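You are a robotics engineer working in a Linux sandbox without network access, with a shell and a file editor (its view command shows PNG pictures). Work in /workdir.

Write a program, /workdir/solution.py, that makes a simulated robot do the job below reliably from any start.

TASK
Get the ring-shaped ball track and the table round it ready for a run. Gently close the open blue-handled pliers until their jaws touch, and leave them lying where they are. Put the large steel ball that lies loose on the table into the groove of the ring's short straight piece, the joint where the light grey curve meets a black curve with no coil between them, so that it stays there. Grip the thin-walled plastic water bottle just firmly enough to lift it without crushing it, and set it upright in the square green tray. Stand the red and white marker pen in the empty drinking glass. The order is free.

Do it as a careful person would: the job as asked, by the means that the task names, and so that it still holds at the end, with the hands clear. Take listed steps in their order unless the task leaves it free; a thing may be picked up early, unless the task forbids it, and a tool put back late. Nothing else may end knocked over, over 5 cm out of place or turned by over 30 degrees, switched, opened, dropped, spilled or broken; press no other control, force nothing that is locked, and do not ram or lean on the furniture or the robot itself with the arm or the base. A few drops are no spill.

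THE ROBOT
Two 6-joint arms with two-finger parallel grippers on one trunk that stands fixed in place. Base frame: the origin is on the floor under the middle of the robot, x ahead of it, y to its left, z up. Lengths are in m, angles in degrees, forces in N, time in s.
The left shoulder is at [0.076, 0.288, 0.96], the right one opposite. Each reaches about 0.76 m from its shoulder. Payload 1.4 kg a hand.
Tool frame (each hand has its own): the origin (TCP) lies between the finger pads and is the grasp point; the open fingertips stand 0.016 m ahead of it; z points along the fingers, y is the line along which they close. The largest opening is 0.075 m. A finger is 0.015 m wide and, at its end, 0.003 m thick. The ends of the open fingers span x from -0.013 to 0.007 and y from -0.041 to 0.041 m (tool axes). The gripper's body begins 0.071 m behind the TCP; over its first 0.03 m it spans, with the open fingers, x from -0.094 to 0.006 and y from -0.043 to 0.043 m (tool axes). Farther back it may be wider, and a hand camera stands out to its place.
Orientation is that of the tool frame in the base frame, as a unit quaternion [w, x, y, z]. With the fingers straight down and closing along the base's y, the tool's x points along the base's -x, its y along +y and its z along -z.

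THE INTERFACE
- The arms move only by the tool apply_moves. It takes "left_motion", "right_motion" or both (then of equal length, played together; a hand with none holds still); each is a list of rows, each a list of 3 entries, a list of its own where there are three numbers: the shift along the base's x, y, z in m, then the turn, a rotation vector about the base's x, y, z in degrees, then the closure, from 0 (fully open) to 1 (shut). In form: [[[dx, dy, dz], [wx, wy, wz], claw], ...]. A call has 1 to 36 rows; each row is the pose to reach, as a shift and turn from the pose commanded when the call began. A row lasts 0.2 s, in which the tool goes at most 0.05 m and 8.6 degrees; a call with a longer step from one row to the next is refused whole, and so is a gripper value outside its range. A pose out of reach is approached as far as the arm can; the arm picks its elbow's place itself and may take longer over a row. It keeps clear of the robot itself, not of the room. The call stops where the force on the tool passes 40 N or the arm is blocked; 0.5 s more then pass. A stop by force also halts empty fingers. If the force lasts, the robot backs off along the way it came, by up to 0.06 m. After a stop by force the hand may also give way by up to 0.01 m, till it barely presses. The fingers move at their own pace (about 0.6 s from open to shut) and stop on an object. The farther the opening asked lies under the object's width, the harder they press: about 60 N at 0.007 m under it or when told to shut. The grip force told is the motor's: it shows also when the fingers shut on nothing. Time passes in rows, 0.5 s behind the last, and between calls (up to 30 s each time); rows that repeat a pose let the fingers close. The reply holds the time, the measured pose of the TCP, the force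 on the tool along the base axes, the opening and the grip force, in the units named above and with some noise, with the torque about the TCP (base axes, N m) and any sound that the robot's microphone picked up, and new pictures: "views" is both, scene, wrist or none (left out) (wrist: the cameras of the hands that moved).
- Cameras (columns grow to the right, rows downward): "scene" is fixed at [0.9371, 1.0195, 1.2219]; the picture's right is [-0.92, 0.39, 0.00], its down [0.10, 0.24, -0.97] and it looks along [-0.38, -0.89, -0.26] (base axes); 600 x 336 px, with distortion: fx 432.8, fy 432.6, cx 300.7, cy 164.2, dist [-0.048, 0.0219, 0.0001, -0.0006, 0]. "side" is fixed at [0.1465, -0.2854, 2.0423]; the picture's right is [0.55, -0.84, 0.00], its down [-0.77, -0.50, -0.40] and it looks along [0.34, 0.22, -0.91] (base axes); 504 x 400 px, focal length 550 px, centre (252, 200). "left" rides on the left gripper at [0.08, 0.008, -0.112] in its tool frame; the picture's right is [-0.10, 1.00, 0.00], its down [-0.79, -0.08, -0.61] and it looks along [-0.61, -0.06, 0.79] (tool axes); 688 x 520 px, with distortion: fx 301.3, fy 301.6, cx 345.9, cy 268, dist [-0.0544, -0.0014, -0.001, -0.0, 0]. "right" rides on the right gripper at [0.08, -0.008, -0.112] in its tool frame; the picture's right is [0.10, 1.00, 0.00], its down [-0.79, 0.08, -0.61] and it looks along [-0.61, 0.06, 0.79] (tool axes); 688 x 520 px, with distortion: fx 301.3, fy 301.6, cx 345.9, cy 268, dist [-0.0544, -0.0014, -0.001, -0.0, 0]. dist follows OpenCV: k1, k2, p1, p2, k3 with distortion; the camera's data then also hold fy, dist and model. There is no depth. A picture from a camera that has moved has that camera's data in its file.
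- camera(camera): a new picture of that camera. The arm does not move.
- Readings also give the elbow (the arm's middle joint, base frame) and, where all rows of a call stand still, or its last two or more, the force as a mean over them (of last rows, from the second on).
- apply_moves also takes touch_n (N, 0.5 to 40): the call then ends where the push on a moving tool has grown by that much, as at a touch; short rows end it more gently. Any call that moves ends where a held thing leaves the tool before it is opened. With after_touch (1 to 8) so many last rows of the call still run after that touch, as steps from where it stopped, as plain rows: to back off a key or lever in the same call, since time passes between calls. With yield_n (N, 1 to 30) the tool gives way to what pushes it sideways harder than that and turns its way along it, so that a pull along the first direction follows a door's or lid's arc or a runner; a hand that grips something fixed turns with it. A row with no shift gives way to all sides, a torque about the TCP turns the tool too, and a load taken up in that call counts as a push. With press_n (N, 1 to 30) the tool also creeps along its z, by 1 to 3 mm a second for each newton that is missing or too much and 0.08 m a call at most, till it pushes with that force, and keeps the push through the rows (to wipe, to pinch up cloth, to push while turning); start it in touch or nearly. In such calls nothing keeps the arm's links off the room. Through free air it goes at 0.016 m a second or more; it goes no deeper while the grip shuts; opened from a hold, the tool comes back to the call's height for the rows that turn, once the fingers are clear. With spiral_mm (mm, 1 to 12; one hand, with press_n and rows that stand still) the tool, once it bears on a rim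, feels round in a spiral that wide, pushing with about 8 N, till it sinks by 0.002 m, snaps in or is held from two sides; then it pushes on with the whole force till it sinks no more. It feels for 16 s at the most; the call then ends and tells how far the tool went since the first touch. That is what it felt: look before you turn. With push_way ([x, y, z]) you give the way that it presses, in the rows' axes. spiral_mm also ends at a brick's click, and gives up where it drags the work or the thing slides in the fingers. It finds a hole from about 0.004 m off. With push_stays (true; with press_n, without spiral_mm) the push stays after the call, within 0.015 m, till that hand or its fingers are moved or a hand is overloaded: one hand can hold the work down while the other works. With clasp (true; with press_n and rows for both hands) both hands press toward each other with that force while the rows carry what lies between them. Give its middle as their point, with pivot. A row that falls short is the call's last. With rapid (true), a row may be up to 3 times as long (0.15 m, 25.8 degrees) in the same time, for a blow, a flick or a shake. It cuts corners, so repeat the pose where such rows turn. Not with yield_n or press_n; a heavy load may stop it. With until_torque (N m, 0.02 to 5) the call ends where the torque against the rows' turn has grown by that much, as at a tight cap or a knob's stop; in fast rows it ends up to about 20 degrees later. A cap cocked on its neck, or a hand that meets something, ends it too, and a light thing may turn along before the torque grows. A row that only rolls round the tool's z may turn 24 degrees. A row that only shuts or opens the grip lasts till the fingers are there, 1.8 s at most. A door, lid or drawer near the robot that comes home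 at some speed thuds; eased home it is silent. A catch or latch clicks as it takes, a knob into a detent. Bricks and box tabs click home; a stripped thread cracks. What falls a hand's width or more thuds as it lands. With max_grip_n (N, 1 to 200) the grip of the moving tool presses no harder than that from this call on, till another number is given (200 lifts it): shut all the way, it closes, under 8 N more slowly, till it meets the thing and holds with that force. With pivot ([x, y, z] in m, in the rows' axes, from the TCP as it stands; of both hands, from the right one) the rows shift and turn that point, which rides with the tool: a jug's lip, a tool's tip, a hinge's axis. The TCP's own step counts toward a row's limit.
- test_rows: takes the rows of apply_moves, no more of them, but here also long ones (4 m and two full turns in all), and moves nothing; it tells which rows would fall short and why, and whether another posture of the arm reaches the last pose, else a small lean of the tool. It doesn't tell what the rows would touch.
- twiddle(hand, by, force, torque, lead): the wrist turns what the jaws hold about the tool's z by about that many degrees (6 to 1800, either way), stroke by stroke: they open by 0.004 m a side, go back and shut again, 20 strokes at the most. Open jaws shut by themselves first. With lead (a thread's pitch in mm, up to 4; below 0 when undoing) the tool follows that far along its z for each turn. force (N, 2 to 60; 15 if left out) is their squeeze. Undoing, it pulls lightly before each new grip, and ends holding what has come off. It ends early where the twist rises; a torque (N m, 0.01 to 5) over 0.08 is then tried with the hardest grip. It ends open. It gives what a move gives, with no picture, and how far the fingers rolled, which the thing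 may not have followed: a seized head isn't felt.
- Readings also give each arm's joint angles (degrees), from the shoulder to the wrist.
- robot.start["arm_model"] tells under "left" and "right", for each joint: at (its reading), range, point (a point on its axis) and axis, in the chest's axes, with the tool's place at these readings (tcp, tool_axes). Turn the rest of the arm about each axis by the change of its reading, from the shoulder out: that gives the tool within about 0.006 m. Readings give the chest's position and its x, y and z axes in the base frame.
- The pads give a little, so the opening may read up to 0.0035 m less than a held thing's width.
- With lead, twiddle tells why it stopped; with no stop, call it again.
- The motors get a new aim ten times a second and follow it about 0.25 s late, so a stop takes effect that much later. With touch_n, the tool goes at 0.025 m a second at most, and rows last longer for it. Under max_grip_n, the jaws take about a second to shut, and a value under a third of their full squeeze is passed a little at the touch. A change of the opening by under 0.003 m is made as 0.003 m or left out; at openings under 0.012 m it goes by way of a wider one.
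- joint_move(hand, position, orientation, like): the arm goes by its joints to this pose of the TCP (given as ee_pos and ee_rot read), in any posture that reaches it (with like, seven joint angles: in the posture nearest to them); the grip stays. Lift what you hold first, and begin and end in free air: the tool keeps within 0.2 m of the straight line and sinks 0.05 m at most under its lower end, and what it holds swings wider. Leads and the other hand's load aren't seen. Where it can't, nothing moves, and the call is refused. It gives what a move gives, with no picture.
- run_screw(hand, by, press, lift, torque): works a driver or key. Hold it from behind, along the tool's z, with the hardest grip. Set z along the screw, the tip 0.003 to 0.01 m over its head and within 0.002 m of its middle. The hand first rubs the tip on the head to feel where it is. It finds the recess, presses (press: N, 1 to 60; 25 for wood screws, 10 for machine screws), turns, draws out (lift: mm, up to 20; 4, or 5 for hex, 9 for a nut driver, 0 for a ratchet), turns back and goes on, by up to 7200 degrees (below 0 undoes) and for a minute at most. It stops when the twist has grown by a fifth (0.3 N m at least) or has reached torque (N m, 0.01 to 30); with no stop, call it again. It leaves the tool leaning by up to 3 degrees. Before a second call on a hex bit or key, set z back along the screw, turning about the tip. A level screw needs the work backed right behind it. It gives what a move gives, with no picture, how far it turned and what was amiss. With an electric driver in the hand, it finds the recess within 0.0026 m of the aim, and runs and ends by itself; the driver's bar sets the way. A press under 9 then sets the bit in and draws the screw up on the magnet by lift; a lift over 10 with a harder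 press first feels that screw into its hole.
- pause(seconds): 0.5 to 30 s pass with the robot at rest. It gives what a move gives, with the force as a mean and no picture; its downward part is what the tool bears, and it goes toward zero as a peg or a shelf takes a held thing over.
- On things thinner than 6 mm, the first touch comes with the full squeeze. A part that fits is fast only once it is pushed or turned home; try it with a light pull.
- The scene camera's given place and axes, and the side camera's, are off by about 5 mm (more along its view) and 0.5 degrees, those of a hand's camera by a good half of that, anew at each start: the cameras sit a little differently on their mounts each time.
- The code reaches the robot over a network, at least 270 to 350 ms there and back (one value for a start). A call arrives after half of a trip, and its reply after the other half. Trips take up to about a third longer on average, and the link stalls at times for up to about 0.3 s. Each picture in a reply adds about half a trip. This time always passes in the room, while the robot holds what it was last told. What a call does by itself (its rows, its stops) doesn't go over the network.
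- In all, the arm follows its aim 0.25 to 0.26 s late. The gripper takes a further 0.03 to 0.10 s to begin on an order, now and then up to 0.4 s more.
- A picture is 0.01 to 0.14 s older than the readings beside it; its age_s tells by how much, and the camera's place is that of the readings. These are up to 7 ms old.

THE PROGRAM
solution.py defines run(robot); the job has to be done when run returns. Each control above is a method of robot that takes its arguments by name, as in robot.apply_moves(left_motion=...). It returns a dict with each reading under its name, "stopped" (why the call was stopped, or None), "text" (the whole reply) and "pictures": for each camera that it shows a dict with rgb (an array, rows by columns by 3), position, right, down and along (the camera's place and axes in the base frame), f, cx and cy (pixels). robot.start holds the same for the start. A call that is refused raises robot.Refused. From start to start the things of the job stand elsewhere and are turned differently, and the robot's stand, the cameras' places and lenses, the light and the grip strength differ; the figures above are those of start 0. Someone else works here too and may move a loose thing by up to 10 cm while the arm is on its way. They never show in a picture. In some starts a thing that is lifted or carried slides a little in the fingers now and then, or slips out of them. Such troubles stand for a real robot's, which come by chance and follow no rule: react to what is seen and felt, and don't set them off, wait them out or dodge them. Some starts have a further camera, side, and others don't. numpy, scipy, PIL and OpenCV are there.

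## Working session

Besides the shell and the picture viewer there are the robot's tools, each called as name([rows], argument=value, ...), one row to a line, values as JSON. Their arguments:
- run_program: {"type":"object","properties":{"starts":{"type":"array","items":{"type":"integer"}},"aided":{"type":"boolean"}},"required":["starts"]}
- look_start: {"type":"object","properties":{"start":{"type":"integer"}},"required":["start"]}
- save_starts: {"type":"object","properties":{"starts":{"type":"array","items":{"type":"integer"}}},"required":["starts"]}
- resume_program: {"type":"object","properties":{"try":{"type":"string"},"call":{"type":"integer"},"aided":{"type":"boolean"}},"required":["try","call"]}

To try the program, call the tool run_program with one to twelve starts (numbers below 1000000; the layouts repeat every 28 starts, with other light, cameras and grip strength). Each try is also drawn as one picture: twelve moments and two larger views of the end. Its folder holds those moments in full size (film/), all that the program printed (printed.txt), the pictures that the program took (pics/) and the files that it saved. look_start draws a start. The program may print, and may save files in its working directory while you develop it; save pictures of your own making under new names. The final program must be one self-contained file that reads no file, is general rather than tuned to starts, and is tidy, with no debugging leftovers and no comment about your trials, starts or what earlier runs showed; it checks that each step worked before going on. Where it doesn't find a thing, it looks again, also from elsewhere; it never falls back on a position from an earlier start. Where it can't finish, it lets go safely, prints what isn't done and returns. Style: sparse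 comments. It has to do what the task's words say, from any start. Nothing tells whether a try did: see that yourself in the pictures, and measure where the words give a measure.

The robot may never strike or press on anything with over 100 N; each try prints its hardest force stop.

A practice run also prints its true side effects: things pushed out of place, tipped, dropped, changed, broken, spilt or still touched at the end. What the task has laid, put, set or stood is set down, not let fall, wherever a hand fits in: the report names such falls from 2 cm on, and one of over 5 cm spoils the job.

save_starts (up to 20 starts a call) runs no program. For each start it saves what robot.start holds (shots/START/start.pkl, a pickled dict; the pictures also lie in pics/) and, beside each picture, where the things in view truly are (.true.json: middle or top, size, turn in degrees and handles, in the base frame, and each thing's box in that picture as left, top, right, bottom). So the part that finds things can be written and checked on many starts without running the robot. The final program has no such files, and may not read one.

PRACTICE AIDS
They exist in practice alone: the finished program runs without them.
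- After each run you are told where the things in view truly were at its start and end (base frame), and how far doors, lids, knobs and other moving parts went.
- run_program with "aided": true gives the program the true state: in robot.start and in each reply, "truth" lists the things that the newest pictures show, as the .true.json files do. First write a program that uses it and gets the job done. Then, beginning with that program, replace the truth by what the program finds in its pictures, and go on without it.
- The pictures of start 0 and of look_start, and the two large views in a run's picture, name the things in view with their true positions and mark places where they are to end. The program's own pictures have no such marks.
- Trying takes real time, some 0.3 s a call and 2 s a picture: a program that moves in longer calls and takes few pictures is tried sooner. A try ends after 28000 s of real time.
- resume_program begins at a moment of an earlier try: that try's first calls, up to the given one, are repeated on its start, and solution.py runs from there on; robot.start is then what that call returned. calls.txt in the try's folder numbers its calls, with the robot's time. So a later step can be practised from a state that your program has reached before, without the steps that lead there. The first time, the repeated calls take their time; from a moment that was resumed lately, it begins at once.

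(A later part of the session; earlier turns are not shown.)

```bash
cd /workdir; cat src/c_see.py src/f_job.py
```

```text
# ---------------------------------------------------------------- finding things

@dataclass
class Thing:
    at: np.ndarray
    yaw: float = 0.0
    score: float = 0.0
    opening: float = 0.0

    def point(self, x, y=0.0, z=0.0):
        return self.at + turn(2, self.yaw) @ [x, y, z]


def tint(view):
    """Log colours relative to the wood."""
    logs = np.log(cv2.GaussianBlur(view.rgb.astype(np.float32), (0, 0), 0.6) + 10)
    some = logs[::4, ::4][view.layer(unhidden)[::4, ::4] > 0]
    r, g, b = some.T
    wood = (r - g > 0.04) & (r - g < 0.35) & (g - b > 0.02) & (g - b < 0.5) & (g > 4.3) & (r < 5.55)
    usual = np.median(some[wood], 0) if wood.sum() > 300 else np.log([190, 155, 130], dtype=np.float32)
    return np.moveaxis(logs - usual, -1, 0)


def ramp(value, low, high):
    return np.clip((value - low) / (high - low), 0, 1)


def red(view):
    r, g, b = view.layer(tint)
    return ramp(r - g, 0.15, 0.5) * ramp(g - b, 0.45, 0.25)


def green(view):
    r, g, b = view.layer(tint)
    return ramp(g - r, 0.3, 0.7) * ramp(g - b, -0.2, -0.05)


def blue(view):
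    r, g, b = view.layer(tint)
    return ramp(b - g, 0.3, 0.7)


def yellow(view):
    r, g, b = view.layer(tint)
    return ramp(g - b, 0.2, 0.6) * ramp(g - r, 0.3, 0.18)


def pale(view):
    r, g, b = view.layer(tint)
    return ramp(b - r, 0.05, 0.35)


def black(view):
    return ramp(view.layer(tint)[1], -0.5, -1.0)


def grey(view):
    return view.layer(pale) * (1 - view.layer(black))


def solid(view):
    return np.maximum(view.layer(pale), view.layer(black))


def hairline(view):
    return ramp(cv2.morphologyEx(view.layer(tint)[1], cv2.MORPH_BLACKHAT, np.ones((7, 7), np.uint8)), 0.03, 0.3)


# A pattern is a list of (layer, height, weight, points): where, in the thing's own frame, the layer
# should show (weight above 0) or should not (weight below 0).

def beside(curve, *offsets):
    """The curve moved to its left by each offset."""
    left = unit(np.gradient(curve, axis=0))[:, ::-1] * [-1, 1]
    return np.concatenate([curve + offset * left for offset in offsets])


def edge(layer, height, curve, offsets, weight=1.0):
    """The layer shows to the left of the curve and not to its right."""
    return [(layer, height, side * weight, beside(curve, *side * np.array(offsets))) for side in (1, -1)]


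def stretch(x0, x1, y=0.0, count=8):
    return np.c_[np.linspace(x0, x1, count), np.full(count, y)]


def tray_pattern():
    sides = [stretch(-0.043, 0.043, -TRAY_HALF, 5) @ turn(2, a)[:2, :2] for a in (0, 90, 180, 270)]
    pattern = [(green, 0.01, 4, circle(0.035, 12)), (green, 0.01, -4, circle(0.085, 12))]
    return pattern + [part for z in (0, TRAY_TOP) for side in sides for part in edge(green, z, side, (0.001, 0.003))]


def bottle_pattern():
    pattern = [(yellow, BOTTLE_TOP - 0.009, 2, circle(0.008, 8)), (yellow, BOTTLE_TOP - 0.009, -2, circle(0.04))]
    for z in (BOTTLE_TOP, BOTTLE_TOP - 0.02):
        pattern += [(yellow, z, 1, circle(0.0135)), (yellow, z, -1, circle(0.0175))]
    return pattern


def glass_pattern():
    around = np.r_[circle(GLASS_RADIUS - 0.004, 40), circle(GLASS_RADIUS + 0.004, 40)]
    return [(hairline, GLASS_TOP, 1, circle(GLASS_RADIUS, 60)), (hairline, GLASS_TOP, -1, around)]


def ball_pattern():
    # The ball mirrors the wood in its lower part, so its pale patch lies above its middle.
    patch, around = np.r_[circle(0.002, 6), circle(0.004, 12)], np.r_[circle(0.009), circle(0.012), circle(0.017)]
    return [(pale, 0.0125, 1, patch), (solid, 0.0125, -2, around)]


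def pen_pattern():
    cap, barrel = stretch(0.026, 0.066), stretch(-0.056, 0.016)
    ends = grid([-0.072, 0.072, -0.075, 0.075], [-0.004, 0.004])
    return [(red, PEN_RADIUS, 3, beside(cap, -0.007, -0.003, 0.003, 0.007)),
            (red, PEN_RADIUS, -2, beside(cap, -0.014, -0.011, 0.011, 0.014)),
            (red, PEN_RADIUS, 1, grid([-0.066, -0.063], [-0.004, 0.004])), (red, PEN_RADIUS, -1, ends),
            (red, PEN_RADIUS, -1, grid([-0.057, 0.018], [-0.004, 0.004])),
            (grey, PEN_RADIUS, 2, beside(barrel, -0.006, -0.002, 0.002, 0.006)),
            (grey, PEN_RADIUS, -2, beside(barrel, -0.014, -0.011, 0.011, 0.014))]


def pliers_handles(opening):
    handle = HANDLE @ turn(2, opening / 2)[:2, :2]
    return handle, handle * [1, -1]


def pliers_pattern(opening):
    jaw = stretch(0.008, 0.034, 0.002) @ turn(2, -opening / 2)[:2, :2]
    jaws, around = np.r_[jaw, circle(0.005, 8)], np.r_[beside(jaw, 0.007), circle(0.011)[4:9]]
    pattern = [(solid, 0.006, weight, np.r_[points, points * [1, -1]]) for weight, points in ((1.5, jaws), (-1.5, around))]
    for handle in pliers_handles(opening):
        beyond = [2 * handle[0] - handle[1], 2.5 * handle[-1] - 1.5 * handle[-2]]
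        pattern += [(blue, 0.005, 1, beside(handle, -0.003, 0, 0.003)),
                    (blue, 0.005, -1, np.r_[beside(handle, -0.0075, 0.0075), beyond])]
    return pattern


def track(inward, part, arc=38):
    """A line along the groove, moved inward; the origin is the middle of the straight piece."""
    if part == "straight":
        return stretch(-STRAIGHT / 2, STRAIGHT / 2, inward, 4)
    angles = np.linspace(*{"black": (-90 - arc, -100), "grey": (-87, arc - 90)}[part], 8)
    centre = [-STRAIGHT / 2 if part == "black" else STRAIGHT / 2, CURVE_RADIUS]
    return centre + (CURVE_RADIUS - inward) * level(angles)[:, :2]


def ring_pattern():
    both = [np.concatenate([track(y, part, 60) for part in ("black", "straight", "grey")]) for y in (-0.055, 0.05)]
    joint = [grid(-STRAIGHT / 2 + side * np.array([0.003, 0.007, 0.012]), [-0.028, -0.02]) for side in (-1, 1)]
    return [(black, 0.045, 2, beside(track(-0.005, "black", 60), -0.02, 0, 0.015)), (solid, 0.035, -2, both[0]),
            (grey, 0.045, 2, beside(track(-0.005, "grey", 60), -0.02, 0, 0.015)), (solid, 0.035, -2, both[1]),
            (black, 0.048, 1, joint[0]), (black, 0.048, -1, joint[1])]


def groove_pattern():
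    """The corners of the track's cross-section are its outline from one side or another."""
    pattern = []
    for inward, height, side in TRACK_CORNERS:
        line = np.concatenate([track(inward, part) for part in ("black", "straight", "grey")])
        pattern += edge(solid, height, line[::side], (0.0008, 0.002))
    for inward, height in ((-0.028, 0.046), (-0.018, 0.055), (0.018, 0.044)):
        pattern += edge(black, height, grid([-STRAIGHT / 2], [inward - 0.003, inward + 0.003]), (0.001, 0.003, 0.006), 0.2)
    return pattern


def evidence(views, layer, points):
    """From -1 to 1, whether the layer shows at points given for each view; 0 where they are hidden."""
    total, count = 0, 0
    for view, own in zip(views, points):
        pixels = view.project(own).astype(np.float32)
        seen = cv2.remap(view.layer(unhidden), pixels, None, cv2.INTER_NEAREST)
        total = total + seen * (2 * cv2.remap(view.layer(layer), pixels, None, cv2.INTER_LINEAR) - 1)
        count = count + seen
    return total / (np.maximum(count, 1) + np.float32(0.05 * (len(views) - 1)))


def search(patterns, views, centre, reach, step, yaws, allowed=None):
    """The best fit within reach of the centre; patterns maps each opening to its pattern."""
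    margin = int(max(norm(part[3]).max() for pattern in patterns.values() for part in pattern) / step) + 2
    size = 2 * int(reach / step) + 1
    ticks = step * (np.arange(size + 2 * margin) - size // 2 - margin)
    plane = (centre + np.stack(np.broadcast_arrays(ticks[:, None], ticks, 0), -1)).astype(np.float32)
    places = plane[margin:-margin, margin:-margin]
    barred = 0 if allowed is None else 2 * ~allowed(places)
    maps, best = {}, Thing(centre, score=-9)
    for (opening, pattern), yaw in product(patterns.items(), yaws):
        scores = np.zeros((size, size), np.float32)
        for layer, height, weight, points in pattern:
            if (layer, height) not in maps:
                maps[layer, height] = evidence(views, layer, [plane + height * UP] * len(views))
            cells = np.round(points @ turn(2, yaw)[:2, :2].T / step).astype(int) + margin
            scores += weight / len(cells) * sum(maps[layer, height][i:i + size, j:j + size] for i, j in cells)
        scores = scores / sum(abs(part[2]) for part in pattern) - barred
        cell = np.unravel_index(scores.argmax(), scores.shape)
        if scores[cell] > best.score:
            best = Thing(places[cell].astype(float), float(yaw), float(scores[cell]), opening)
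    return best


def lid_ray(view, lid, within):
    """The ray to the bottle's lid, if it shows near the given place."""
    scale = view.focal[0] / norm(lid - view.at)
    _, _, stats, middles = cv2.connectedComponentsWithStats((view.layer(yellow) > 0.5).astype(np.uint8))
    lid_sized = np.abs(np.log(stats[:, 4] / (np.pi * (LID_RADIUS * scale) ** 2))) < 1
    misses = np.where(lid_sized, norm(middles - view.project(lid)), np.inf)
    return view.axes @ view.local_rays(middles[misses.argmin()])[0] if misses.min() < within * scale else None


def pen_scores(views, middles, axes):
    """How well pens with these middles and axes, either way round, fit the red in the pictures."""
    middles, axes = np.r_[middles, middles][:, None], np.r_[axes, -axes][:, None]
    sides = [unit(np.cross(axes, middles - view.at)) for view in views]
    parts = [part[2:] for part in pen_pattern() if part[0] is red]
    scores = sum(weight * evidence(views, red, [middles + on[:, :1] * axes + on[:, 1:] * side for side in sides]).mean(1)
                 for weight, on in parts)
    return scores.reshape(2, -1).max(0) / sum(abs(weight) for weight, _ in parts)


def find_standing_pen(views, glass):
    disc = grid(np.linspace(-0.03, 0.03, 11), np.linspace(-0.03, 0.03, 11), [0])
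    disc = disc[norm(disc) < 0.031]
    feet = np.repeat(disc, len(disc), 0) + glass.point(0, 0, GLASS_FLOOR + 0.004)
    axes = unit(np.tile(disc, (len(disc), 1)) + glass.point(0, 0, GLASS_TOP) - feet)
    scores = pen_scores(views, feet + PEN_HALF * axes, axes)
    return Thing(glass.at, bearing(axes[scores.argmax()]), scores.max()) if scores.max() > 0.3 else None


def find_seated_ball(views, ring):
    """The ball is a bright break in the dark band of the straight piece's groove."""
    places = ring.at + grid(np.linspace(-0.018, 0.018, 19), (-0.002, 0, 0.002, 0.004), [0.06]) @ turn(2, ring.yaw).T
    probes = places[:, None] + np.outer([-0.017, -0.014, -0.003, 0.003, 0.014, 0.017], level(ring.yaw))
    before, middle, behind = evidence(views, black, [probes] * len(views)).reshape(-1, 3, 2).mean(2).T
    scores = (np.minimum(before, behind) - middle) / 2
    return Thing(places[scores.argmax()] - BALL_RADIUS * UP, 0, scores.max()) if scores.max() > 0.65 else None


def tray_in_place(view, tray):
    """Whether green shows along the tray's edges wherever they are in sight."""
    edges = [stretch(-0.045, 0.045, 0.045, 10) @ turn(2, tray.yaw + a)[:2, :2] for a in (0, 90, 180, 270)]
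    points = np.array([tray.at + np.c_[edge, np.full(10, z)] for edge in edges for z in (0.004, TRAY_TOP - 0.003)])
    seen = evidence([view], green, [points])
    return np.sum(seen < -0.6) < 0.2 * np.sum(seen != 0)


@dataclass
class Kind:
    patterns: dict
    turns: float = 0
    least: float = 0.4
    fine: dict = None


KINDS = {
    "ring": Kind({0: ring_pattern()}, 360, 0.4, {0: groove_pattern()}),
    "tray": Kind({0: tray_pattern()}, 90, 0.3),
    "bottle": Kind({0: bottle_pattern()}, 0, 0.3),
    "glass": Kind({0: glass_pattern()}, 0, 0.2),
    "pen": Kind({0: pen_pattern()}, 360, 0.45),
    "pliers": Kind({a: pliers_pattern(a) for a in (3, 14, 25)}, 360, 0.3, {a: pliers_pattern(a) for a in range(-2, 33, 2)}),
    "ball": Kind({0: ball_pattern()}, 0, 0.62),
}


def find(name, views, centre, reach, allowed=None):
    kind = KINDS[name]
    rough = search(kind.patterns, views, centre, reach, 0.003 if kind.turns else 0.0015,
                   np.arange(0, max(kind.turns, 1), 5), allowed)
    if rough.score < kind.least:
        return None
    yaws = rough.yaw + (np.arange(-5, 5.1, 0.5) if kind.turns else np.zeros(1))
    thing = search(kind.fine or kind.patterns, views, rough.at, 0.009, 0.0006, yaws)
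    thing.score = rough.score
    return thing


# ---------------------------------------------------------------- the scene

OVERVIEW = [[48, 43, 49, 51, -33, 105], [21, 34, 56, 64, 23, -95]]
SURVEY = [[60, 5, 86, 81, -48, 86], OVERVIEW[0], [12, 22, 69, 47, 9, 107], [30, 0, 95, 65, 0, 0],
          [35, 30, 60, 75, 0, -45], OVERVIEW[1], [9, -10, 121, 11, 28, -107]]
TRUNK = post(np.array([0, -0.4, 0]), np.array([0, 0.4, 0]), 0.12, 0.88)
PLACED = {"pen": ("standing pen", "glass", find_standing_pen), "ball": ("seated ball", "ring", find_seated_ball)}


class Job:
    def __init__(self, robot):
        self.robot, self.reading = robot, robot.start
        self.calibration, self.things = None, {}
        self.on_table, self.slips = [], Counter()
        self.arms = {hand: Arm(self, hand) for hand in HANDS}

    def call(self, name, **arguments):
        try:
            self.reading = getattr(self.robot, name)(**arguments)
        except self.robot.Refused as refusal:
            raise Failed(f"{name} was refused: {refusal}")
        return self.reading

    def thing(self, name):
        if name not in self.things:
            raise NoWay(f"no {name} in sight")
        return self.things[name]

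    def solids(self, but=()):
        table = [] if "table" in but else [lambda points: points[..., 2] - self.calibration.table]
        return table + [TRUNK] + [solid for name, thing in self.things.items() if name not in but
                                  for solid in solids_of(name, thing)]

    def pictures_from(self, postures):
        views = []
        for arm in self.arms.values():
            arm.park()
        for arm in self.arms.values():
            for q in postures:
                arm.glide(np.linspace(arm.joints, mirrored(arm.hand, q), 24))
                views.append(arm.look())
            arm.glide(np.linspace(arm.joints, mirrored(arm.hand, PARK), 24))
        return views

    def calibrate(self):
        for _ in range(3):
            self.calibration = None
            self.calibration = Calibration(self.pictures_from(SURVEY))
            if self.calibration.support > 400:
                break

    def look_round(self):
        """Finds all things anew, from further viewpoints if some are missing."""
        self.things = {}
        for postures in (OVERVIEW, SURVEY[2:5:2], SURVEY[::3]):
            views = self.pictures_from(postures)
            if all([self.look_for(name, views) for name in KINDS]):
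                break

    def look_for(self, name, views):
        placed, holder, find_placed = PLACED.get(name, (name, None, None))
        if name in self.things or placed in self.things:
            return True
        if holder in self.things and (thing := find_placed(views, self.things[holder])):
            self.things[placed] = thing
            return True

        def free(points):
            return np.min([solid(points + 0.004 * UP) for solid in self.solids(but=["table"])], 0) > 0.005

        thing = find(name, views, np.array([0.6, 0, self.calibration.table]), 0.33, free if name == "ball" else None)
        if thing:
            self.things[name] = thing
            self.on_table.append(thing.at[:2])
        return bool(thing)

    def confirm(self, name, view, p, r):
        """Finds a thing anew near its known place, and moves a pose along with it."""
        old = self.thing(name)
        new = find(name, [view], old.at, 0.012)
        turned = new and (new.yaw - old.yaw + 180) % 360 - 180
        if not new or norm(new.at - old.at) > 0.012 or abs(turned) > 8:
            raise Failed(f"no {name} at the known place")
        self.things[name] = new
        return new.at + turn(2, turned) @ (p - old.at), turn(2, turned) @ r

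    def find_again(self, name, watcher):
        """Looks from two sides for a thing that someone has moved."""
        old, views = self.thing(name), []
        for _ in range(2):
            watcher.aim(old.at + np.c_[circle(0.12, 4), np.full(4, 0.04)], unlike=views)
            views.append(watcher.look())
        new = find(name, views, old.at, 0.13)
        if not new:
            raise Failed(f"lost sight of the {name}")
        self.things[name] = new


# ---------------------------------------------------------------- picking up and putting down

HOVER = 0.06
CARRY = 0.042
SPARE = 0.018


def cheapest(costs, what):
    if not np.isfinite(costs).any():
        raise NoWay(f"no way to {what}")
    return np.unravel_index(np.argmin(costs), np.shape(costs))


def over_table(job, centre, r, gap):
    """Tool positions that have a point between the fingers and the fingertips just over the table."""
    tips = grid([-0.008, 0.007], [-gap / 2 - 0.003, gap / 2 + 0.003], [0.016])
    depth = (centre[..., 2] + (r[..., 2, :] @ tips.T).min(-1) - job.calibration.table - 0.002) / r[..., 2, 2]
    return centre - depth[..., None] * r[..., 2]


def rate_grips(arm, name, centre, r, width):
    return arm.rate(over_table(arm.job, centre, r, width + SPARE), r, HOVER * UP, width + SPARE, [name])


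def come_down(arm, name, centre, r, width):
    """Brings the open fingers down round a point of a thing on the table, after a close look at it."""
    job, gap = arm.job, width + SPARE
    arm.open(gap)
    arm.approach(over_table(job, centre, r, gap) + HOVER * UP, r)
    centre, r = job.confirm(name, arm.look(), centre, r)
    p = over_table(job, centre, r, gap)
    arm.reach(p + 0.022 * UP, r)
    arm.lower(p, r)
    return centre, r


def pick_up(arm, name, centre, r, width):
    centre, r = come_down(arm, name, centre, r, width)
    arm.open(width + 0.006)
    arm.lower(over_table(arm.job, centre, r, width + 0.006), r)
    arm.squeeze(25)
    if not width - 0.005 < arm.gap < width + 0.004:
        raise Failed(f"the fingers missed the {name}")
    # The thing lines up with the pads; its x is taken toward the camera's side.
    r = arm.pose()[1]
    arm.job.thing(name).yaw = bearing(np.cross(UP, r[:, 1]))
    arm.hold(name)
    arm.back_out()


def free_places(job, name, thing):
    """Places and turns at which a thing would lie free, among the places where things have been seen."""
    x, y, spin = grid(np.linspace(-0.24, 0.24, 17), np.linspace(-0.24, 0.24, 17), range(-180, 180, 15)).T
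    at, yaw = thing.at + np.c_[x, y, 0 * x], thing.yaw + spin
    balls = moved(LOADS[name], at, turn(2, yaw))
    effort = 3 * np.hypot(x, y) + np.abs(spin) / 180
    among = Delaunay(job.on_table, qhull_options="QJ").find_simplex(balls[..., :2]).min(1) >= 0
    keep = np.flatnonzero(among | (effort < 0.01))
    room = clearance(balls[keep], job.solids(but=["table", name]))
    keep, room = keep[room > 0.005], room[room > 0.005]
    return at[keep], yaw[keep], effort[keep] + ramp(room, 0.025, 0.005)


def way_back(r):
    return -0.07 * unit(r[..., 2] * [1, 1, 0])


def put_down(arm, at, yaw, cost):
    """Sets the held thing down at the best of these places."""
    bottle, gap = arm.holding == "bottle", min(arm.gap + 0.014, FULL_GAP)
    p, r = arm.placing(at, turn(2, yaw))
    k, = cheapest(cost + arm.rate(p, r, way_back(r) if bottle else HOVER * UP, gap), f"put the {arm.holding} down")
    p, r = p[k], r[k]
    if bottle:
        arm.approach(p + CARRY * UP, r, pace=0.35, straight=True, safe=0.015)
        arm.way_out = p + way_back(r), r
    else:
        arm.approach(p + HOVER * UP, r)
    arm.reach(p + 0.015 * UP, r, within=0.004, pace=0.2)
    arm.lower(p, r, within=0.002, tries=2)
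    arm.open(gap, rows=4)
    arm.back_out()


def let_go(job):
    """Frees both hands after a mishap and takes them back."""
    for arm in job.arms.values():
        with suppress(Failed):
            if arm.holding:
                arm.back_out()
                put_down(arm, *free_places(job, arm.holding, arm.picked))
        with suppress(Failed):
            arm.open(arm.gap + 0.02, rows=4)
            arm.back_out()
    go_back(job)


def go_back(job):
    for arm in 2 * list(job.arms.values()):
        with suppress(NoWay):
            arm.errors = job.calibration.errors[arm.hand]
            arm.travel(mirrored(arm.hand, PARK))
```

```bash
cd /workdir; cat src/g_tasks.py; cat dev/y5.py dev/rec.py dev/guard.py dev/build.sh; cat dev/lib.py
```

```text
# ---------------------------------------------------------------- the pliers

def pliers_shut(job):
    return "pliers" in job.things and job.things["pliers"].opening <= 2


def close_pliers(job):
    """Pinches the jaws: squeezing the slanted handles would drive the pliers out of their place."""
    pliers, arms = job.thing("pliers"), list(job.arms.values())
    around, tilt = grid((0, 180), range(-30, 45, 5)).T
    r = tool_axes(pliers.yaw + around, tilt)
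    centre, width = pliers.point(0.024, 0, 0.005), 0.02
    costs = [rate_grips(arm, "pliers", centre, r, width) + np.abs(tilt) / 30 + around / 360 for arm in arms]
    hand, k = cheapest(costs, "reach the pliers")
    arm = arms[hand]
    come_down(arm, "pliers", centre, r[k], width)
    arm.open(0.0125, rows=8, max_grip_n=7)
    for gap in np.linspace(0.0095, 0.0055, 5):
        arm.open(gap)
        arm.rest()
        if arm.grip > 3 and arm.gap < 0.0115:
            break
    arm.open(arm.gap + 0.016, rows=4)
    arm.back_out()


# ---------------------------------------------------------------- the ball

def ball_seated(job):
    return "seated ball" in job.things


def seat_ball(job):
    ball, ring, arms = job.thing("ball"), job.thing("ring"), list(job.arms.values())
    width = 2 * BALL_RADIUS
    around, tilt, lean = grid((0, 180), range(-20, 50, 5), (15, 20, 25, 30)).T
    # The groove opens toward the inside of the ring, and the hand leans the same way.
    over_groove = turn(2, ring.yaw) @ turn(0, -lean) @ tool_axes(around, tilt)
    mouth = ring.point(0, 0.002, 0.069)
    release = [arm.rate(mouth - 0.009 * over_groove[..., 2], over_groove, 0.04 * UP, width + 0.008, ["ring"])
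               + np.abs(tilt) / 40 + np.abs(lean - 25) / 20 for arm in arms]
    heading, tilt, roll = grid(range(-90, 91, 15), range(0, 50, 5), range(-90, 91, 15)).T
    r = tool_axes(heading, tilt, roll)
    centre = ball.point(0, 0, BALL_RADIUS)
    costs = [rate_grips(arm, "ball", centre, r, width) + tilt / 30 + 5 * np.abs(r[:, 2, 1]) + np.abs(roll) / 300 + cost.min()
             for arm, cost in zip(arms, release)]
    hand, k = cheapest(costs, "bring the ball to the groove")
    arm = arms[hand]
    pick_up(arm, "ball", centre, r[k], width)
    r = over_groove[release[hand].argmin()]
    p = mouth - r @ arm.load[0, :3]
    arm.approach(p + 0.04 * UP, r)
    arm.look()  # refits the arm's errors for this posture
    arm.reach(p + 0.008 * UP, r)
    arm.lower(p, r)
    arm.open(width + 0.008, rows=4)
    arm.rest()
    arm.back_out()


# ---------------------------------------------------------------- the bottle

BOTTLE_WEIGHT = 2.8
BOTTLE_FORCE = 6


def bottle_in_tray(job):
    bottle, tray = job.things.get("bottle"), job.things.get("tray")
    return bool(bottle and tray) and np.abs((bottle.at - tray.at) @ turn(2, tray.yaw)).max() < 0.021


def rate_in_tray(arm, p, r):
    return np.maximum(*(arm.rate(p, r, away, FULL_GAP, ["bottle"]) for away in (way_back(r), CARRY * UP)))


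def plan_bottle(job):
    """The arm, and its poses at the bottle and at the tray."""
    bottle, tray = job.thing("bottle"), job.thing("tray")
    heading, tilt, height, depth = grid(range(-90, 91, 5), (70, 75, 80), (0.1, 0.112), (-0.008, 0, 0.006)).T
    r = tool_axes(heading, tilt)
    p = bottle.at + height[:, None] * UP - depth[:, None] * r[..., 2]
    cost = 40 * (depth + 0.008) + (80 - tilt) / 20 + 20 * (height - 0.1)
    spin, plans = turn(2, np.arange(-90, 91, 5)), []
    for arm in job.arms.values():
        costs = arm.rate(p, r, way_back(r), FULL_GAP, ["bottle"]) + cost
        for k in np.argsort(costs)[:min(30, np.isfinite(costs).sum())]:
            p1, r1 = tray.at + spin @ (p[k] - bottle.at), spin @ r[k]
            total = costs[k] + rate_in_tray(arm, p1, r1) + norm(r1[..., 2] - r[k][:, 2]) / 2
            plans.append((total.min(), arm, p[k], r[k], p1[total.argmin()], r1[total.argmin()]))
    k, = cheapest([plan[0] for plan in plans], "bring the bottle to the tray")
    return plans[k][1:]


def beside_lid(view, bottle):
    """How far the bottle stands beside its known place, across the line of sight."""
    lid = bottle.point(0, 0, LID_HEIGHT)
    ray = lid_ray(view, lid, 0.014)
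    if ray is None:
        raise Failed("no bottle at the known place")
    across = unit(np.cross(ray, UP))
    return across * ((view.at - lid) @ across)


def bottle_slid(arm, view):
    """Tells by its lid whether the bottle has slid or tipped in the fingers, and notes how it sits now."""
    (at, axes), (p, r) = arm.carried(), arm.pose()
    lid = at + LID_HEIGHT * axes[:, 2]
    ray = lid_ray(view, lid, 0.06)
    if ray is None:
        return False
    across = np.eye(3) - np.outer(ray, ray)
    ways = across @ np.c_[axes[:, 2], np.cross(r[:, 1], axes[:, 2])]
    rise, ahead = np.linalg.solve(ways.T @ ways + 0.03 * np.eye(2), ways.T @ (view.at - lid))
    if abs(rise) < 0.008 and abs(ahead) < 0.01:
        return False
    tipped = turn(1, np.degrees(ahead / norm(lid - p)))
    arm.held = tipped @ (arm.held[0] + rise * arm.held[1][:, 2]), tipped @ arm.held[1]
    return True


def grip_bottle(job):
    arm, p, r, p1, r1 = plan_bottle(job)
    bottle, tray, watcher = job.thing("bottle"), job.thing("tray"), arm.other
    arm.approach(p + way_back(r), r)
    way = arm.line(arm.solve(p + CARRY * UP, r), p1 + CARRY * UP, r1, 5)
    swept = arm.balls(way[slack(way) > 0], np.r_[PALM, moved(LOADS["bottle"], r.T @ (bottle.at - p), r.T)])
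    watcher.aim([bottle.point(0, 0, BOTTLE_TOP + CARRY), tray.point(0, 0, BOTTLE_TOP + CARRY), tray.at], clear_of=[swept])
    aside = beside_lid(arm.look(), bottle)
    bottle.at, p = bottle.at + aside, p + aside
    for share in (0.65, 0.3, 0):
        beside_lid(watcher.look(), bottle)
        arm.reach(p + share * way_back(r), r, within=0.002, pace=0.2)
    arm.squeeze(BOTTLE_FORCE)
    if not 2 * BOTTLE_RADIUS - 0.01 < arm.gap < 2 * BOTTLE_RADIUS + 0.004:
        raise Failed("the fingers missed the bottle")
    if job.slips["bottle"]:
        arm.squeeze(BOTTLE_FORCE + 2 * min(job.slips["bottle"], 3))
    arm.hold("bottle")
    arm.way_out = None
    arm.bear(BOTTLE_WEIGHT)
    return arm


def move_bottle(job):
    arm = grip_bottle(job)
    watcher = arm.other
    for _ in range(5):
        at, axes = arm.carried()
        p, r = arm.pose()
        arm.reach(p + (job.calibration.table + CARRY - at[2]) * UP, r, within=0.004, pace=0.2)
        if bottle_slid(arm, watcher.look()):
            continue
        tray = job.thing("tray")
        p, r = arm.placing(tray.point(0, 0, 0.002), turn(2, np.arange(-180, 180, 5)))
        k, = cheapest(rate_in_tray(arm, p, r) + norm(r[..., 2] - arm.pose()[1][:, 2]) / 2, "reach the tray")
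        p, r = p[k], r[k]
        arm.travel(arm.solve(p + CARRY * UP, r), pace=0.35, straight=True, safe=0.015)
        view = watcher.look()
        if bottle_slid(arm, view):
            continue
        if not tray_in_place(view, tray):
            job.find_again("tray", watcher)
            continue
        arm.reach(p + 0.028 * UP, r, within=0.003, pace=0.2)
        arm.lower(p, r, within=0.004, tries=2)
        arm.bear(0)
        arm.rest()
        if arm.pose()[0][2] - p[2] < 0.01:
            arm.open(rows=4)
            arm.rest()
            return arm.slide(arm.pose()[0] + way_back(r), r, 0.3)
        arm.bear(BOTTLE_WEIGHT)
    raise Failed("the bottle does not come to stand in the tray")


# ---------------------------------------------------------------- the pen

PEN_WIDTH = 2 * PEN_RADIUS
PEN_FOOT = np.array([PEN_HALF, 0, PEN_RADIUS])


def pen_standing(job):
    return "standing pen" in job.things


def pen_grips(at, yaw, reach, pitch, lean):
    """The point to grip and the tool's axes, so far from the end that yaw points to."""
    centre = at + PEN_RADIUS * UP + np.asarray(PEN_HALF - reach)[..., None] * level(yaw)
    return centre, turn(2, yaw) @ turn(0, lean) @ tool_axes(180, pitch)


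def in_glass(arm, foot, axes):
    """The best tool pose, its way out and its cost, for standing the pen on its foot (in the tool frame)."""
    heading, ahead, aside = grid(range(-90, 91, 10), (-10, 0, 8, 15, 22), (-12, 0, 12)).T
    standing = turn(2, heading) @ turn(1, ahead) @ turn(0, aside)
    along, r = standing[..., 2], standing @ turn(2, 180) @ turn(1, 90) @ axes.T
    p = arm.job.thing("glass").point(0, 0, GLASS_FLOOR) - 0.04 * along * [1, 1, 0] - r @ foot
    away = 0.115 * unit(along + UP)
    costs = arm.rate(p, r, away, 0.04) + np.abs(ahead - 10) / 20 + np.abs(aside) / 15
    return (values[costs.argmin()] for values in (p, r, away, costs))


def rate_pen(arm, at, yaw, reach, pitch, lean=0):
    """Cost of taking the pen with each of these grips and standing it in the glass."""
    onward = np.zeros(len(yaw))
    for hold in np.unique(np.c_[reach, pitch], axis=0):
        axes = tool_axes(180, hold[1]).T
        *_, onward[(reach == hold[0]) & (pitch == hold[1])] = in_glass(arm, 0.01 * UP + hold[0] * axes[:, 0], axes)
    cost = rate_grips(arm, "pen", *pen_grips(at, yaw, reach, pitch, lean), PEN_WIDTH)
    return cost + onward + np.abs(pitch) / 40 + np.abs(lean) / 12 + 10 * (reach - 0.095)


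def turn_pen(job, least):
    """Lays the pen down where it is easier to take by its end; False if no place makes it cost less than least."""
    pen, arms = job.thing("pen"), list(job.arms.values())
    at, yaw, effort = free_places(job, "pen", pen)
    reach, pitch = np.full(len(yaw), 0.108), np.zeros(len(yaw))
    later = np.min([rate_pen(arm, at, yaw + end, reach, pitch + more) for arm in arms for end in (0, 180) for more in (0, 15)], 0)
    good = later < least
    at, yaw, later = at[good], yaw[good], later[good] + effort[good] / 2
    end, reach, pitch, lean = grid((0, 180), (0.05, 0.068, 0.086), range(-45, 46, 15), range(-45, 46, 15)).T
    centre, r = pen_grips(pen.at, pen.yaw + end, reach, pitch, lean)
    costs = np.array([rate_grips(arm, "pen", centre, r, PEN_WIDTH) + np.abs(pitch) / 40 + np.abs(lean) / 20
                      + 20 * np.abs(reach - PEN_HALF) for arm in arms])
    for n in np.argsort(costs, None)[:min(20, np.isfinite(costs).sum())]:
        hand, k = np.unravel_index(n, costs.shape)
        there = pen_grips(at, yaw + end[k], reach[k], pitch[k], lean[k])
        if np.isfinite(rate_grips(arms[hand], "pen", *there, PEN_WIDTH)).any():
            pick_up(arms[hand], "pen", centre[k], r[k], PEN_WIDTH)
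            put_down(arms[hand], at, yaw + end[k], later)
            return True
    return False


def pen_slid(arm, views):
    """Tells whether the pen has slid or turned in the fingers, and notes how it sits now."""
    along, deeper, angle = grid(np.linspace(-0.012, 0.027, 14), np.linspace(-0.006, 0.006, 5), range(-45, 46, 3)).T
    at, axes = arm.held
    spin = turn(1, angle)
    new_at = np.einsum("nij,nj->ni", spin, at + along[:, None] * axes[:, 0]) + deeper[:, None] * UP
    new_axes = spin @ axes
    strayed = norm(new_at + new_axes @ PEN_FOOT - at - axes @ PEN_FOOT)
    p, r = arm.pose()
    scores = pen_scores(views, p + (new_at + PEN_RADIUS * new_axes[..., 2]) @ r.T, new_axes[..., 0] @ r.T) - 2 * strayed
    k = scores.argmax()
    if scores[k] < 0.3 or strayed[k] < 0.007:
        return False
    arm.held = new_at[k], new_axes[k]
    return True


def stand_pen(job):
    pen, arms = job.thing("pen"), list(job.arms.values())
    end, reach, pitch, lean = grid((0, 180), (0.095, 0.108, 0.12), range(-30, 41, 10), range(-20, 21, 10)).T
    costs = np.array([rate_pen(arm, pen.at, pen.yaw + end, reach, pitch, lean) for arm in arms])
    if costs.min() > 3.5 and turn_pen(job, min(costs.min() - 1.5, 3.5)):
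        return
    hand, k = cheapest(costs, "bring the pen to the glass")
    arm, watcher = arms[hand], arms[hand].other
    pick_up(arm, "pen", *pen_grips(pen.at, pen.yaw + end[k], reach[k], pitch[k], lean[k]), PEN_WIDTH)
    for _ in range(4):
        glass = job.thing("glass")
        p, r, away, cost = in_glass(arm, arm.held[0] + arm.held[1] @ PEN_FOOT, arm.held[1])
        cheapest([cost], "reach the glass")
        arm.approach(p + away, r)
        watcher.aim([glass.point(0, 0, 0.04), glass.point(0, 0, 0.22)], clear_of=[arm.body(arm.solve(p, r))])
        view = watcher.look(at_load=True)
        if pen_slid(arm, [view, arm.look()]):
            continue
        try:
            p, r = job.confirm("glass", view, p, r)
            break
        except Failed:
            job.find_again("glass", watcher)
    else:
        raise Failed("the pen does not come over the glass")
    arm.reach(p + 0.8 * away, r, within=0.003)
    arm.slide(p + 0.1 * away, r, 0.3)
    arm.lower(p, r, within=0.002, tries=3)
    if not find_standing_pen([watcher.look(at_load=True)], job.thing("glass")):
        raise Failed("the pen is not in the glass")
    arm.open(0.045, rows=5)
    arm.rest()
    arm.back_out()
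    if standing := find_standing_pen([watcher.look()], job.thing("glass")):
        job.things["standing pen"] = standing


# ---------------------------------------------------------------- the job

STEPS = {
    "close the pliers": (pliers_shut, close_pliers),
    "put the ball in the groove": (ball_seated, seat_ball),
    "set the bottle in the tray": (bottle_in_tray, move_bottle),
    "stand the pen in the glass": (pen_standing, stand_pen),
}
MOST_TRIES = 6


def undone(job):
    return [step for step, (done, _) in STEPS.items() if not done(job)]


def run(robot):
    job, tries = Job(robot), Counter()
    try:
        job.calibrate()
        job.look_round()
        while steps := [step for step in undone(job) if tries[step] < MOST_TRIES]:
            # A step that does not work waits for the others, which may clear its way.
            step = min(steps, key=lambda step: tries[step] // 2)
            tries[step] += 1
            try:
                STEPS[step][1](job)
                go_back(job)
            except Failed as failure:
                print(f"{step}: {failure}")
                tries[step] += isinstance(failure, NoWay)
                let_go(job)
            job.look_round()
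    except Failed as failure:
        print(f"giving up: {failure}")
    print("not done: " + ", ".join(undone(job)) if undone(job) else "all done")
WATCHDOG=3300
_main=run
def run(robot):
    import traceback
    b=Rec(robot); notes=[]; pr=print
    def note(*a): notes.append((len(b.log),' '.join(map(str,a))))
    globals()['print']=lambda *a:(note(*a),pr(len(b.log),*a))
    def wrap(o,name,after):
        f=getattr(o,name)
        def g(s,*a,**k):
            b.tag={'calibrate':'view','look_round':'round'}[name]; f(s,*a,**k); after(s)
        setattr(o,name,g)
    def cal(job):
        C=job.calibration; note('support',round(C.support),'table',round(C.table,4),[np.round(C.errors[h][:6],1).tolist() for h in HANDS])
        pickle.dump((C.errors,C.table,[(v.at,v.axes) for v in C.views]),open('cal.pkl','wb'))
    rounds=[]
    def rnd(job):
        note('round',{k[:8]:round(float(t.score),2) for k,t in job.things.items()},'open',job.things.get('pliers',Thing(0)).opening)
        rounds.append((len(b.log),{k:dict(vars(t),at=t.at.copy()) for k,t in job.things.items()}))
    wrap(Job,'calibrate',cal); wrap(Job,'look_round',rnd)
    for step,(done,do) in list(STEPS.items()):
        def g(job,do=do):
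            b.tag=do.__name__; note('>',b.tag); do(job)
        STEPS[step]=(done,g)
    for name in ('bottle_slid','pen_slid','tray_in_place','turn_pen'):
        def g(*a,f=globals()[name],name=name):
            out=f(*a)
            if bool(out)!=(name=='tray_in_place'): print('  ',name,out)
            return out
        globals()[name]=g
    fa=Job.find_again
    def g(s,name,w): fa(s,name,w); print('   found again',name)
    Job.find_again=g
    loc=Calibration.locate; poses=[]
    def g2(s,v): loc(s,v); poses.append((len(b.log)-1,v.at,v.axes,v.errors,v.support,v.in_front))
    Calibration.locate=g2
    try: _main(b)
    except BaseException: traceback.print_exc()
    finally:
        b.save(); pickle.dump(dict(notes=notes,rounds=rounds,poses=poses),open('notes.pkl','wb')); pr('t',b.last.get('time'))

import pickle
class Rec:
    def __init__(s,robot):
        s.r=robot; s.Refused=robot.Refused; s.start=robot.start; s.log=[]; s.tag='start'; s.last=robot.start; s.keep('start',{},robot.start)
    def keep(s,name,args,rep):
        if 'left_ee_pos' in rep: s.last=rep
        d={k:v for k,v in s.last.items() if k.startswith(('left_','right_'))}
        d.update({k:v for k,v in rep.items() if k!='pictures'})
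        d['pictures']={c:{k:(v if k!='rgb' else cv2.imencode('.png',v[...,::-1])[1]) for k,v in P.items()} for c,P in (rep.get('pictures') or {}).items() if c in HANDS}
        d['tag']=s.tag; d['call']=name; d['args']=args; s.log.append(d); return rep
    def __getattr__(s,name):
        return lambda **k: s.keep(name,k,getattr(s.r,name)(**k))
    def save(s): pickle.dump(s.log,open('log.pkl','wb'))

_run=run
def run(robot):
    import signal, faulthandler
    def boom(*a): raise TimeoutError('watchdog')
    try:
        signal.signal(signal.SIGALRM,boom); signal.alarm(WATCHDOG)
    except Exception as e: print('no alarm',e)
    try: faulthandler.dump_traceback_later(WATCHDOG+60,exit=True)
    except Exception as e: print('no faulthandler',e)
    try: _run(robot)
    finally:
        try: signal.alarm(0); faulthandler.cancel_dump_traceback_later()
        except Exception: pass
#!/bin/bash
# usage: dev/build.sh dev/main.py
cd /workdir; cat src/*.py dev/rec.py "$@" dev/guard.py > solution.py; python3 -c "import ast;ast.parse(open('/workdir/solution.py').read())" && echo built
import sys,glob,pickle,json,time,os
sys.path.insert(0,'/workdir/dev')
from mont import mont
for _f in sorted(glob.glob('/workdir/src/*.py')): exec(compile(open(_f).read(),_f,'exec'))
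np.set_printoptions(precision=4,suppress=True,linewidth=170)
def load(run):
    L=pickle.load(open(f'/workdir/runs/{run}/log.pkl','rb')); out=[]; T={}
    for d in L:
        for c,P in d['pictures'].items():
            if c in HANDS:
                P=dict(P); P['rgb']=cv2.imdecode(P['rgb'],1)[...,::-1]; v=View(c,P,d); v.tag=d['tag']; v.rep=d; out.append(v)
        for t in d.get('truth',[]): T.setdefault(t['name']+('_top' if 'top' in t else ''),t)
    return out,T,L
def scene(run):
    Vs,T,L=load(run); Vs=[v for v in Vs if v.tag=='view']; E,table,P=pickle.load(open(f'/workdir/dev/{run}.cal2','rb'))
    for v,(a,r) in zip(Vs,P): v.at,v.axes,v.errors=a,r,E[v.hand]
    return Vs,T,table
RUNS=['006_start0']+[f'008_start{n}' for n in (2,5,6,7,11,16,17,18,21)]
def calib(run,Vs):
    E,table,P=pickle.load(open(f'/workdir/runs/{run}/cal.pkl','rb'))
    C=Calibration.__new__(Calibration); C.errors,C.table,C.views=E,table,[v for v in Vs if v.tag=='view'][-14:]
    for v,(a,r) in zip(C.views,P): v.at,v.axes,v.errors=a,r,E[v.hand]
    return C
def draw(v,pts,im=None,col=(0,0,255),s=1):
    im=cv2.resize(v.rgb[...,::-1],None,fx=s,fy=s,interpolation=cv2.INTER_CUBIC) if im is None else im
    for u in v.project(np.array(pts)): 
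        if u[0]>-900: cv2.circle(im,tuple(np.round((u+.5)*s-.5).astype(int)),1,col,-1)
    return im
def located(run):
    Vs,T,L=load(run); C=calib(run,Vs); V=[v for v in Vs if v.tag not in('view','start')]; o=pickle.load(open('/workdir/dev/012.loc','rb'))[run]
    for v,p in zip(V,o['V']): v.at,v.axes,v.errors,v.support=p
    f=lambda d:{k:Thing(**t) for k,t in d.items() if t}
    return V,C,f(o['th']),f(o['th2']),T,L
def crop(v,point,half=.03,size=200):
    u=v.project(np.array([point]))[0]; s=half*v.focal[0]/norm(point-v.at)
    M=np.array([[2*s/size,0,u[0]-s],[0,2*s/size,u[1]-s]])
    return cv2.warpAffine(v.rgb[...,::-1],M,(size,size),flags=cv2.INTER_CUBIC|cv2.WARP_INVERSE_MAP)
def opened(run):
    "views by call number (with the poses the program gave them), notes, things at each round, log"
    L=pickle.load(open(f'/workdir/runs/{run}/log.pkl','rb')); N=pickle.load(open(f'/workdir/runs/{run}/notes.pkl','rb')); V={}
    for k,at,axes,errors,support,front in N['poses']:
        d=L[k]; (c,P),=d['pictures'].items(); P=dict(P); P['rgb']=cv2.imdecode(P['rgb'],1)[...,::-1]
        v=View(c,P,d,front); v.at,v.axes,v.errors,v.support,v.tag,v.k=at,axes,errors,support,d['tag'],k; V[k]=v
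    return V,N['notes'],[(k,{n:Thing(**t) for n,t in T.items()}) for k,T in N['rounds']],L
def things_at(R,k): return [T for n,T in R if n<=k][-1]
def truth_at(L,k,name):
    for d in L[k::-1]:
        for t in d.get('truth',[]):
            if t['name']==name and 'centre' in t: return t
```

```bash
cd /workdir; cat dev/notes.py dev/calls.py dev/leads.py; OMP_NUM_THREADS=1 python3 dev/notes.py 015_start115; cat runs/015_start115/printed.txt | head -40
```

```text
import sys,pickle
for run in sys.argv[1:]:
    print(run)
    for k,s in pickle.load(open(f'/workdir/runs/{run}/notes.pkl','rb'))['notes']: print(' ',k,s.replace("'",'')[:170])
exec(open('/workdir/dev/lib.py').read())
L=pickle.load(open(f'/workdir/runs/{sys.argv[1]}/log.pkl','rb'))
a,b=int(sys.argv[2]),int(sys.argv[3]); h=None; names=sys.argv[4:]
for k,d in enumerate(L):
    A=d['args']; h=next((x for x in HANDS if x+'_motion' in A),A.get('hand',A.get('camera',h)))
    if not a<=k<b or h is None or d['call']=='pause': continue
    rows=A.get(h+'_motion',[]); tr=[t for t in d.get('truth',[]) if any(t['name'].startswith(n) for n in names)]
    print(k,d['call'][:5],h[0],'t%.0f'%d.get('time',0),len(rows) or '',np.round(np.array(rows[-1][0])*1e3,1) if rows else '','p',np.round(np.array(d[h+'_ee_pos'])*1e3,1),'g%.1f/%.0f'%(d[h+'_finger_gap']*1e3,d[h+'_grip_force']),'F',np.round(d[h+'_wrist_force']).astype(int),d.get('stopped') or '',[(t.get('centre',t.get('top')),t.get('now',t.get('tilt',t.get('yaw')))) for t in tr] or '', 'SOUND' if 'heard' in d.get('text','') or 'sound' in d.get('text','') else '')
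exec(open('/workdir/dev/lib.py').read())
run,a,b=sys.argv[1],int(sys.argv[2]),int(sys.argv[3])
L=pickle.load(open(f'/workdir/runs/{run}/log.pkl','rb')); cmd={h:from_reading(h,L[0][h+'_joint angles']) for h in HANDS}
for k,d in enumerate(L):
    A=d['args']
    if d['call']=='joint_move': cmd[A['hand']]=from_reading(A['hand'],A['like'])
    for h in HANDS:
        if h+'_motion' in A:
            s,w,c=A[h+'_motion'][-1]; p,r=forward(h,cmd[h]); cmd[h]=inverse(h,p+s,rotmat(np.radians(w))@r); q=from_reading(h,d[h+'_joint angles'])
            (pc,rc),(pm,rm)=forward(h,cmd[h]),forward(h,q)
            if a<=k<b and (len(sys.argv)<5 or h[0]==sys.argv[4]): print(k,h[0],len(A[h+'_motion']),'shift',np.round(np.array(s)*1e3),'q',np.round(q,1),'lead',np.round(cmd[h]-q,1),'mm %.0f deg %.1f'%(norm(pc-pm)*1e3,np.degrees(norm(rotvec(rc@rm.T)))),'F',np.round(d[h+'_wrist_force']),(d.get('stopped') or '')[30:55])
            if d.get('stopped'): cmd[h]=q
015_start115
  54 support 870 table 0.7536 [[-0.0, -0.1, 0.6, 0.7, 0.5, -2.9], [0.0, 0.3, -1.0, 10.9, 2.4, 2.1]]
  76 round {ring: 0.89, tray: 0.58, bottle: 0.63, glass: 0.79, pen: 0.68, pliers: 0.62, ball: 0.83} open 24
  76 > close_pliers
  127 round {ring: 0.88, tray: 0.58, bottle: 0.62, glass: 0.77, pen: 0.68, pliers: 0.66, ball: 0.82} open -2
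  127 > seat_ball
  186 round {ring: 0.88, tray: 0.58, bottle: 0.62, glass: 0.79, pen: 0.69, pliers: 0.67, seated b: 0.96} open -2
  186 > move_bottle
  218 set the bottle in the tray: the right arm stopped: stopped in row 12 (right hand): the arm was blocked; the commanded pose is now the measured one
  251 round {ring: 0.88, tray: 0.58, bottle: 0.61, glass: 0.79, pen: 0.67, pliers: 0.66, seated b: 0.96} open -2
  251 > move_bottle
  278 set the bottle in the tray: the right arm stopped: stopped in row 12 (right hand): the arm was blocked; the commanded pose is now the measured one
  309 round {ring: 0.88, tray: 0.58, bottle: 0.64, glass: 0.8, pen: 0.68, pliers: 0.67, seated b: 0.96} open -2
  309 > stand_pen
  390 round {ring: 0.88, tray: 0.58, bottle: 0.64, glass: 0.72, standing: 0.61, pliers: 0.65, seated b: 0.96} open -2
  390 > move_bottle
  403 set the bottle in the tray: the right arm stopped: stopped in row 6 (right hand): the force on the tool passed its limit at 40 N (the readings are from after the stop); t
  433 round {ring: 0.88, tray: 0.59, bottle: 0.64, glass: 0.75, standing: 0.6, pliers: 0.66, seated b: 0.96} open -2
  433 > move_bottle
  446 set the bottle in the tray: the right arm stopped: stopped in row 6 (right hand): the force on the tool passed its limit at 40 N (the readings are from after the stop); t
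  476 round {ring: 0.88, tray: 0.58, bottle: 0.64, glass: 0.72, standing: 0.61, pliers: 0.66, seated b: 0.96} open -2
  476 > move_bottle
  501 set the bottle in the tray: the right arm stopped: stopped in row 7 (right hand): the force on the tool passed its limit at 40 N (the readings are from after the stop); t
  531 round {ring: 0.88, tray: 0.58, bottle: 0.64, glass: 0.7, standing: 0.61, pliers: 0.65, seated b: 0.96} open -2
  531 > move_bottle
  556 set the bottle in the tray: the right arm stopped: stopped in row 6 (right hand): the force on the tool passed its limit at 40 N (the readings are from after the stop); t
  587 round {ring: 0.88, tray: 0.58, bottle: 0.64, glass: 0.68, standing: 0.62, pliers: 0.66, seated b: 0.96} open -2
  587 not done: set the bottle in the tray
218 set the bottle in the tray: the right arm stopped: stopped in row 12 (right hand): the arm was blocked; the commanded pose is now the measured one
278 set the bottle in the tray: the right arm stopped: stopped in row 12 (right hand): the arm was blocked; the commanded pose is now the measured one
403 set the bottle in the tray: the right arm stopped: stopped in row 6 (right hand): the force on the tool passed its limit at 40 N (the readings are from after the stop); the commanded pose is now the measured one
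446 set the bottle in the tray: the right arm stopped: stopped in row 6 (right hand): the force on the tool passed its limit at 40 N (the readings are from after the stop); the commanded pose is now the measured one
501 set the bottle in the tray: the right arm stopped: stopped in row 7 (right hand): the force on the tool passed its limit at 40 N (the readings are from after the stop); the commanded pose is now the measured one
556 set the bottle in the tray: the right arm stopped: stopped in row 6 (right hand): the force on the tool passed its limit at 40 N (the readings are from after the stop); the commanded pose is now the measured one
587 not done: set the bottle in the tray
t 1431.0
```

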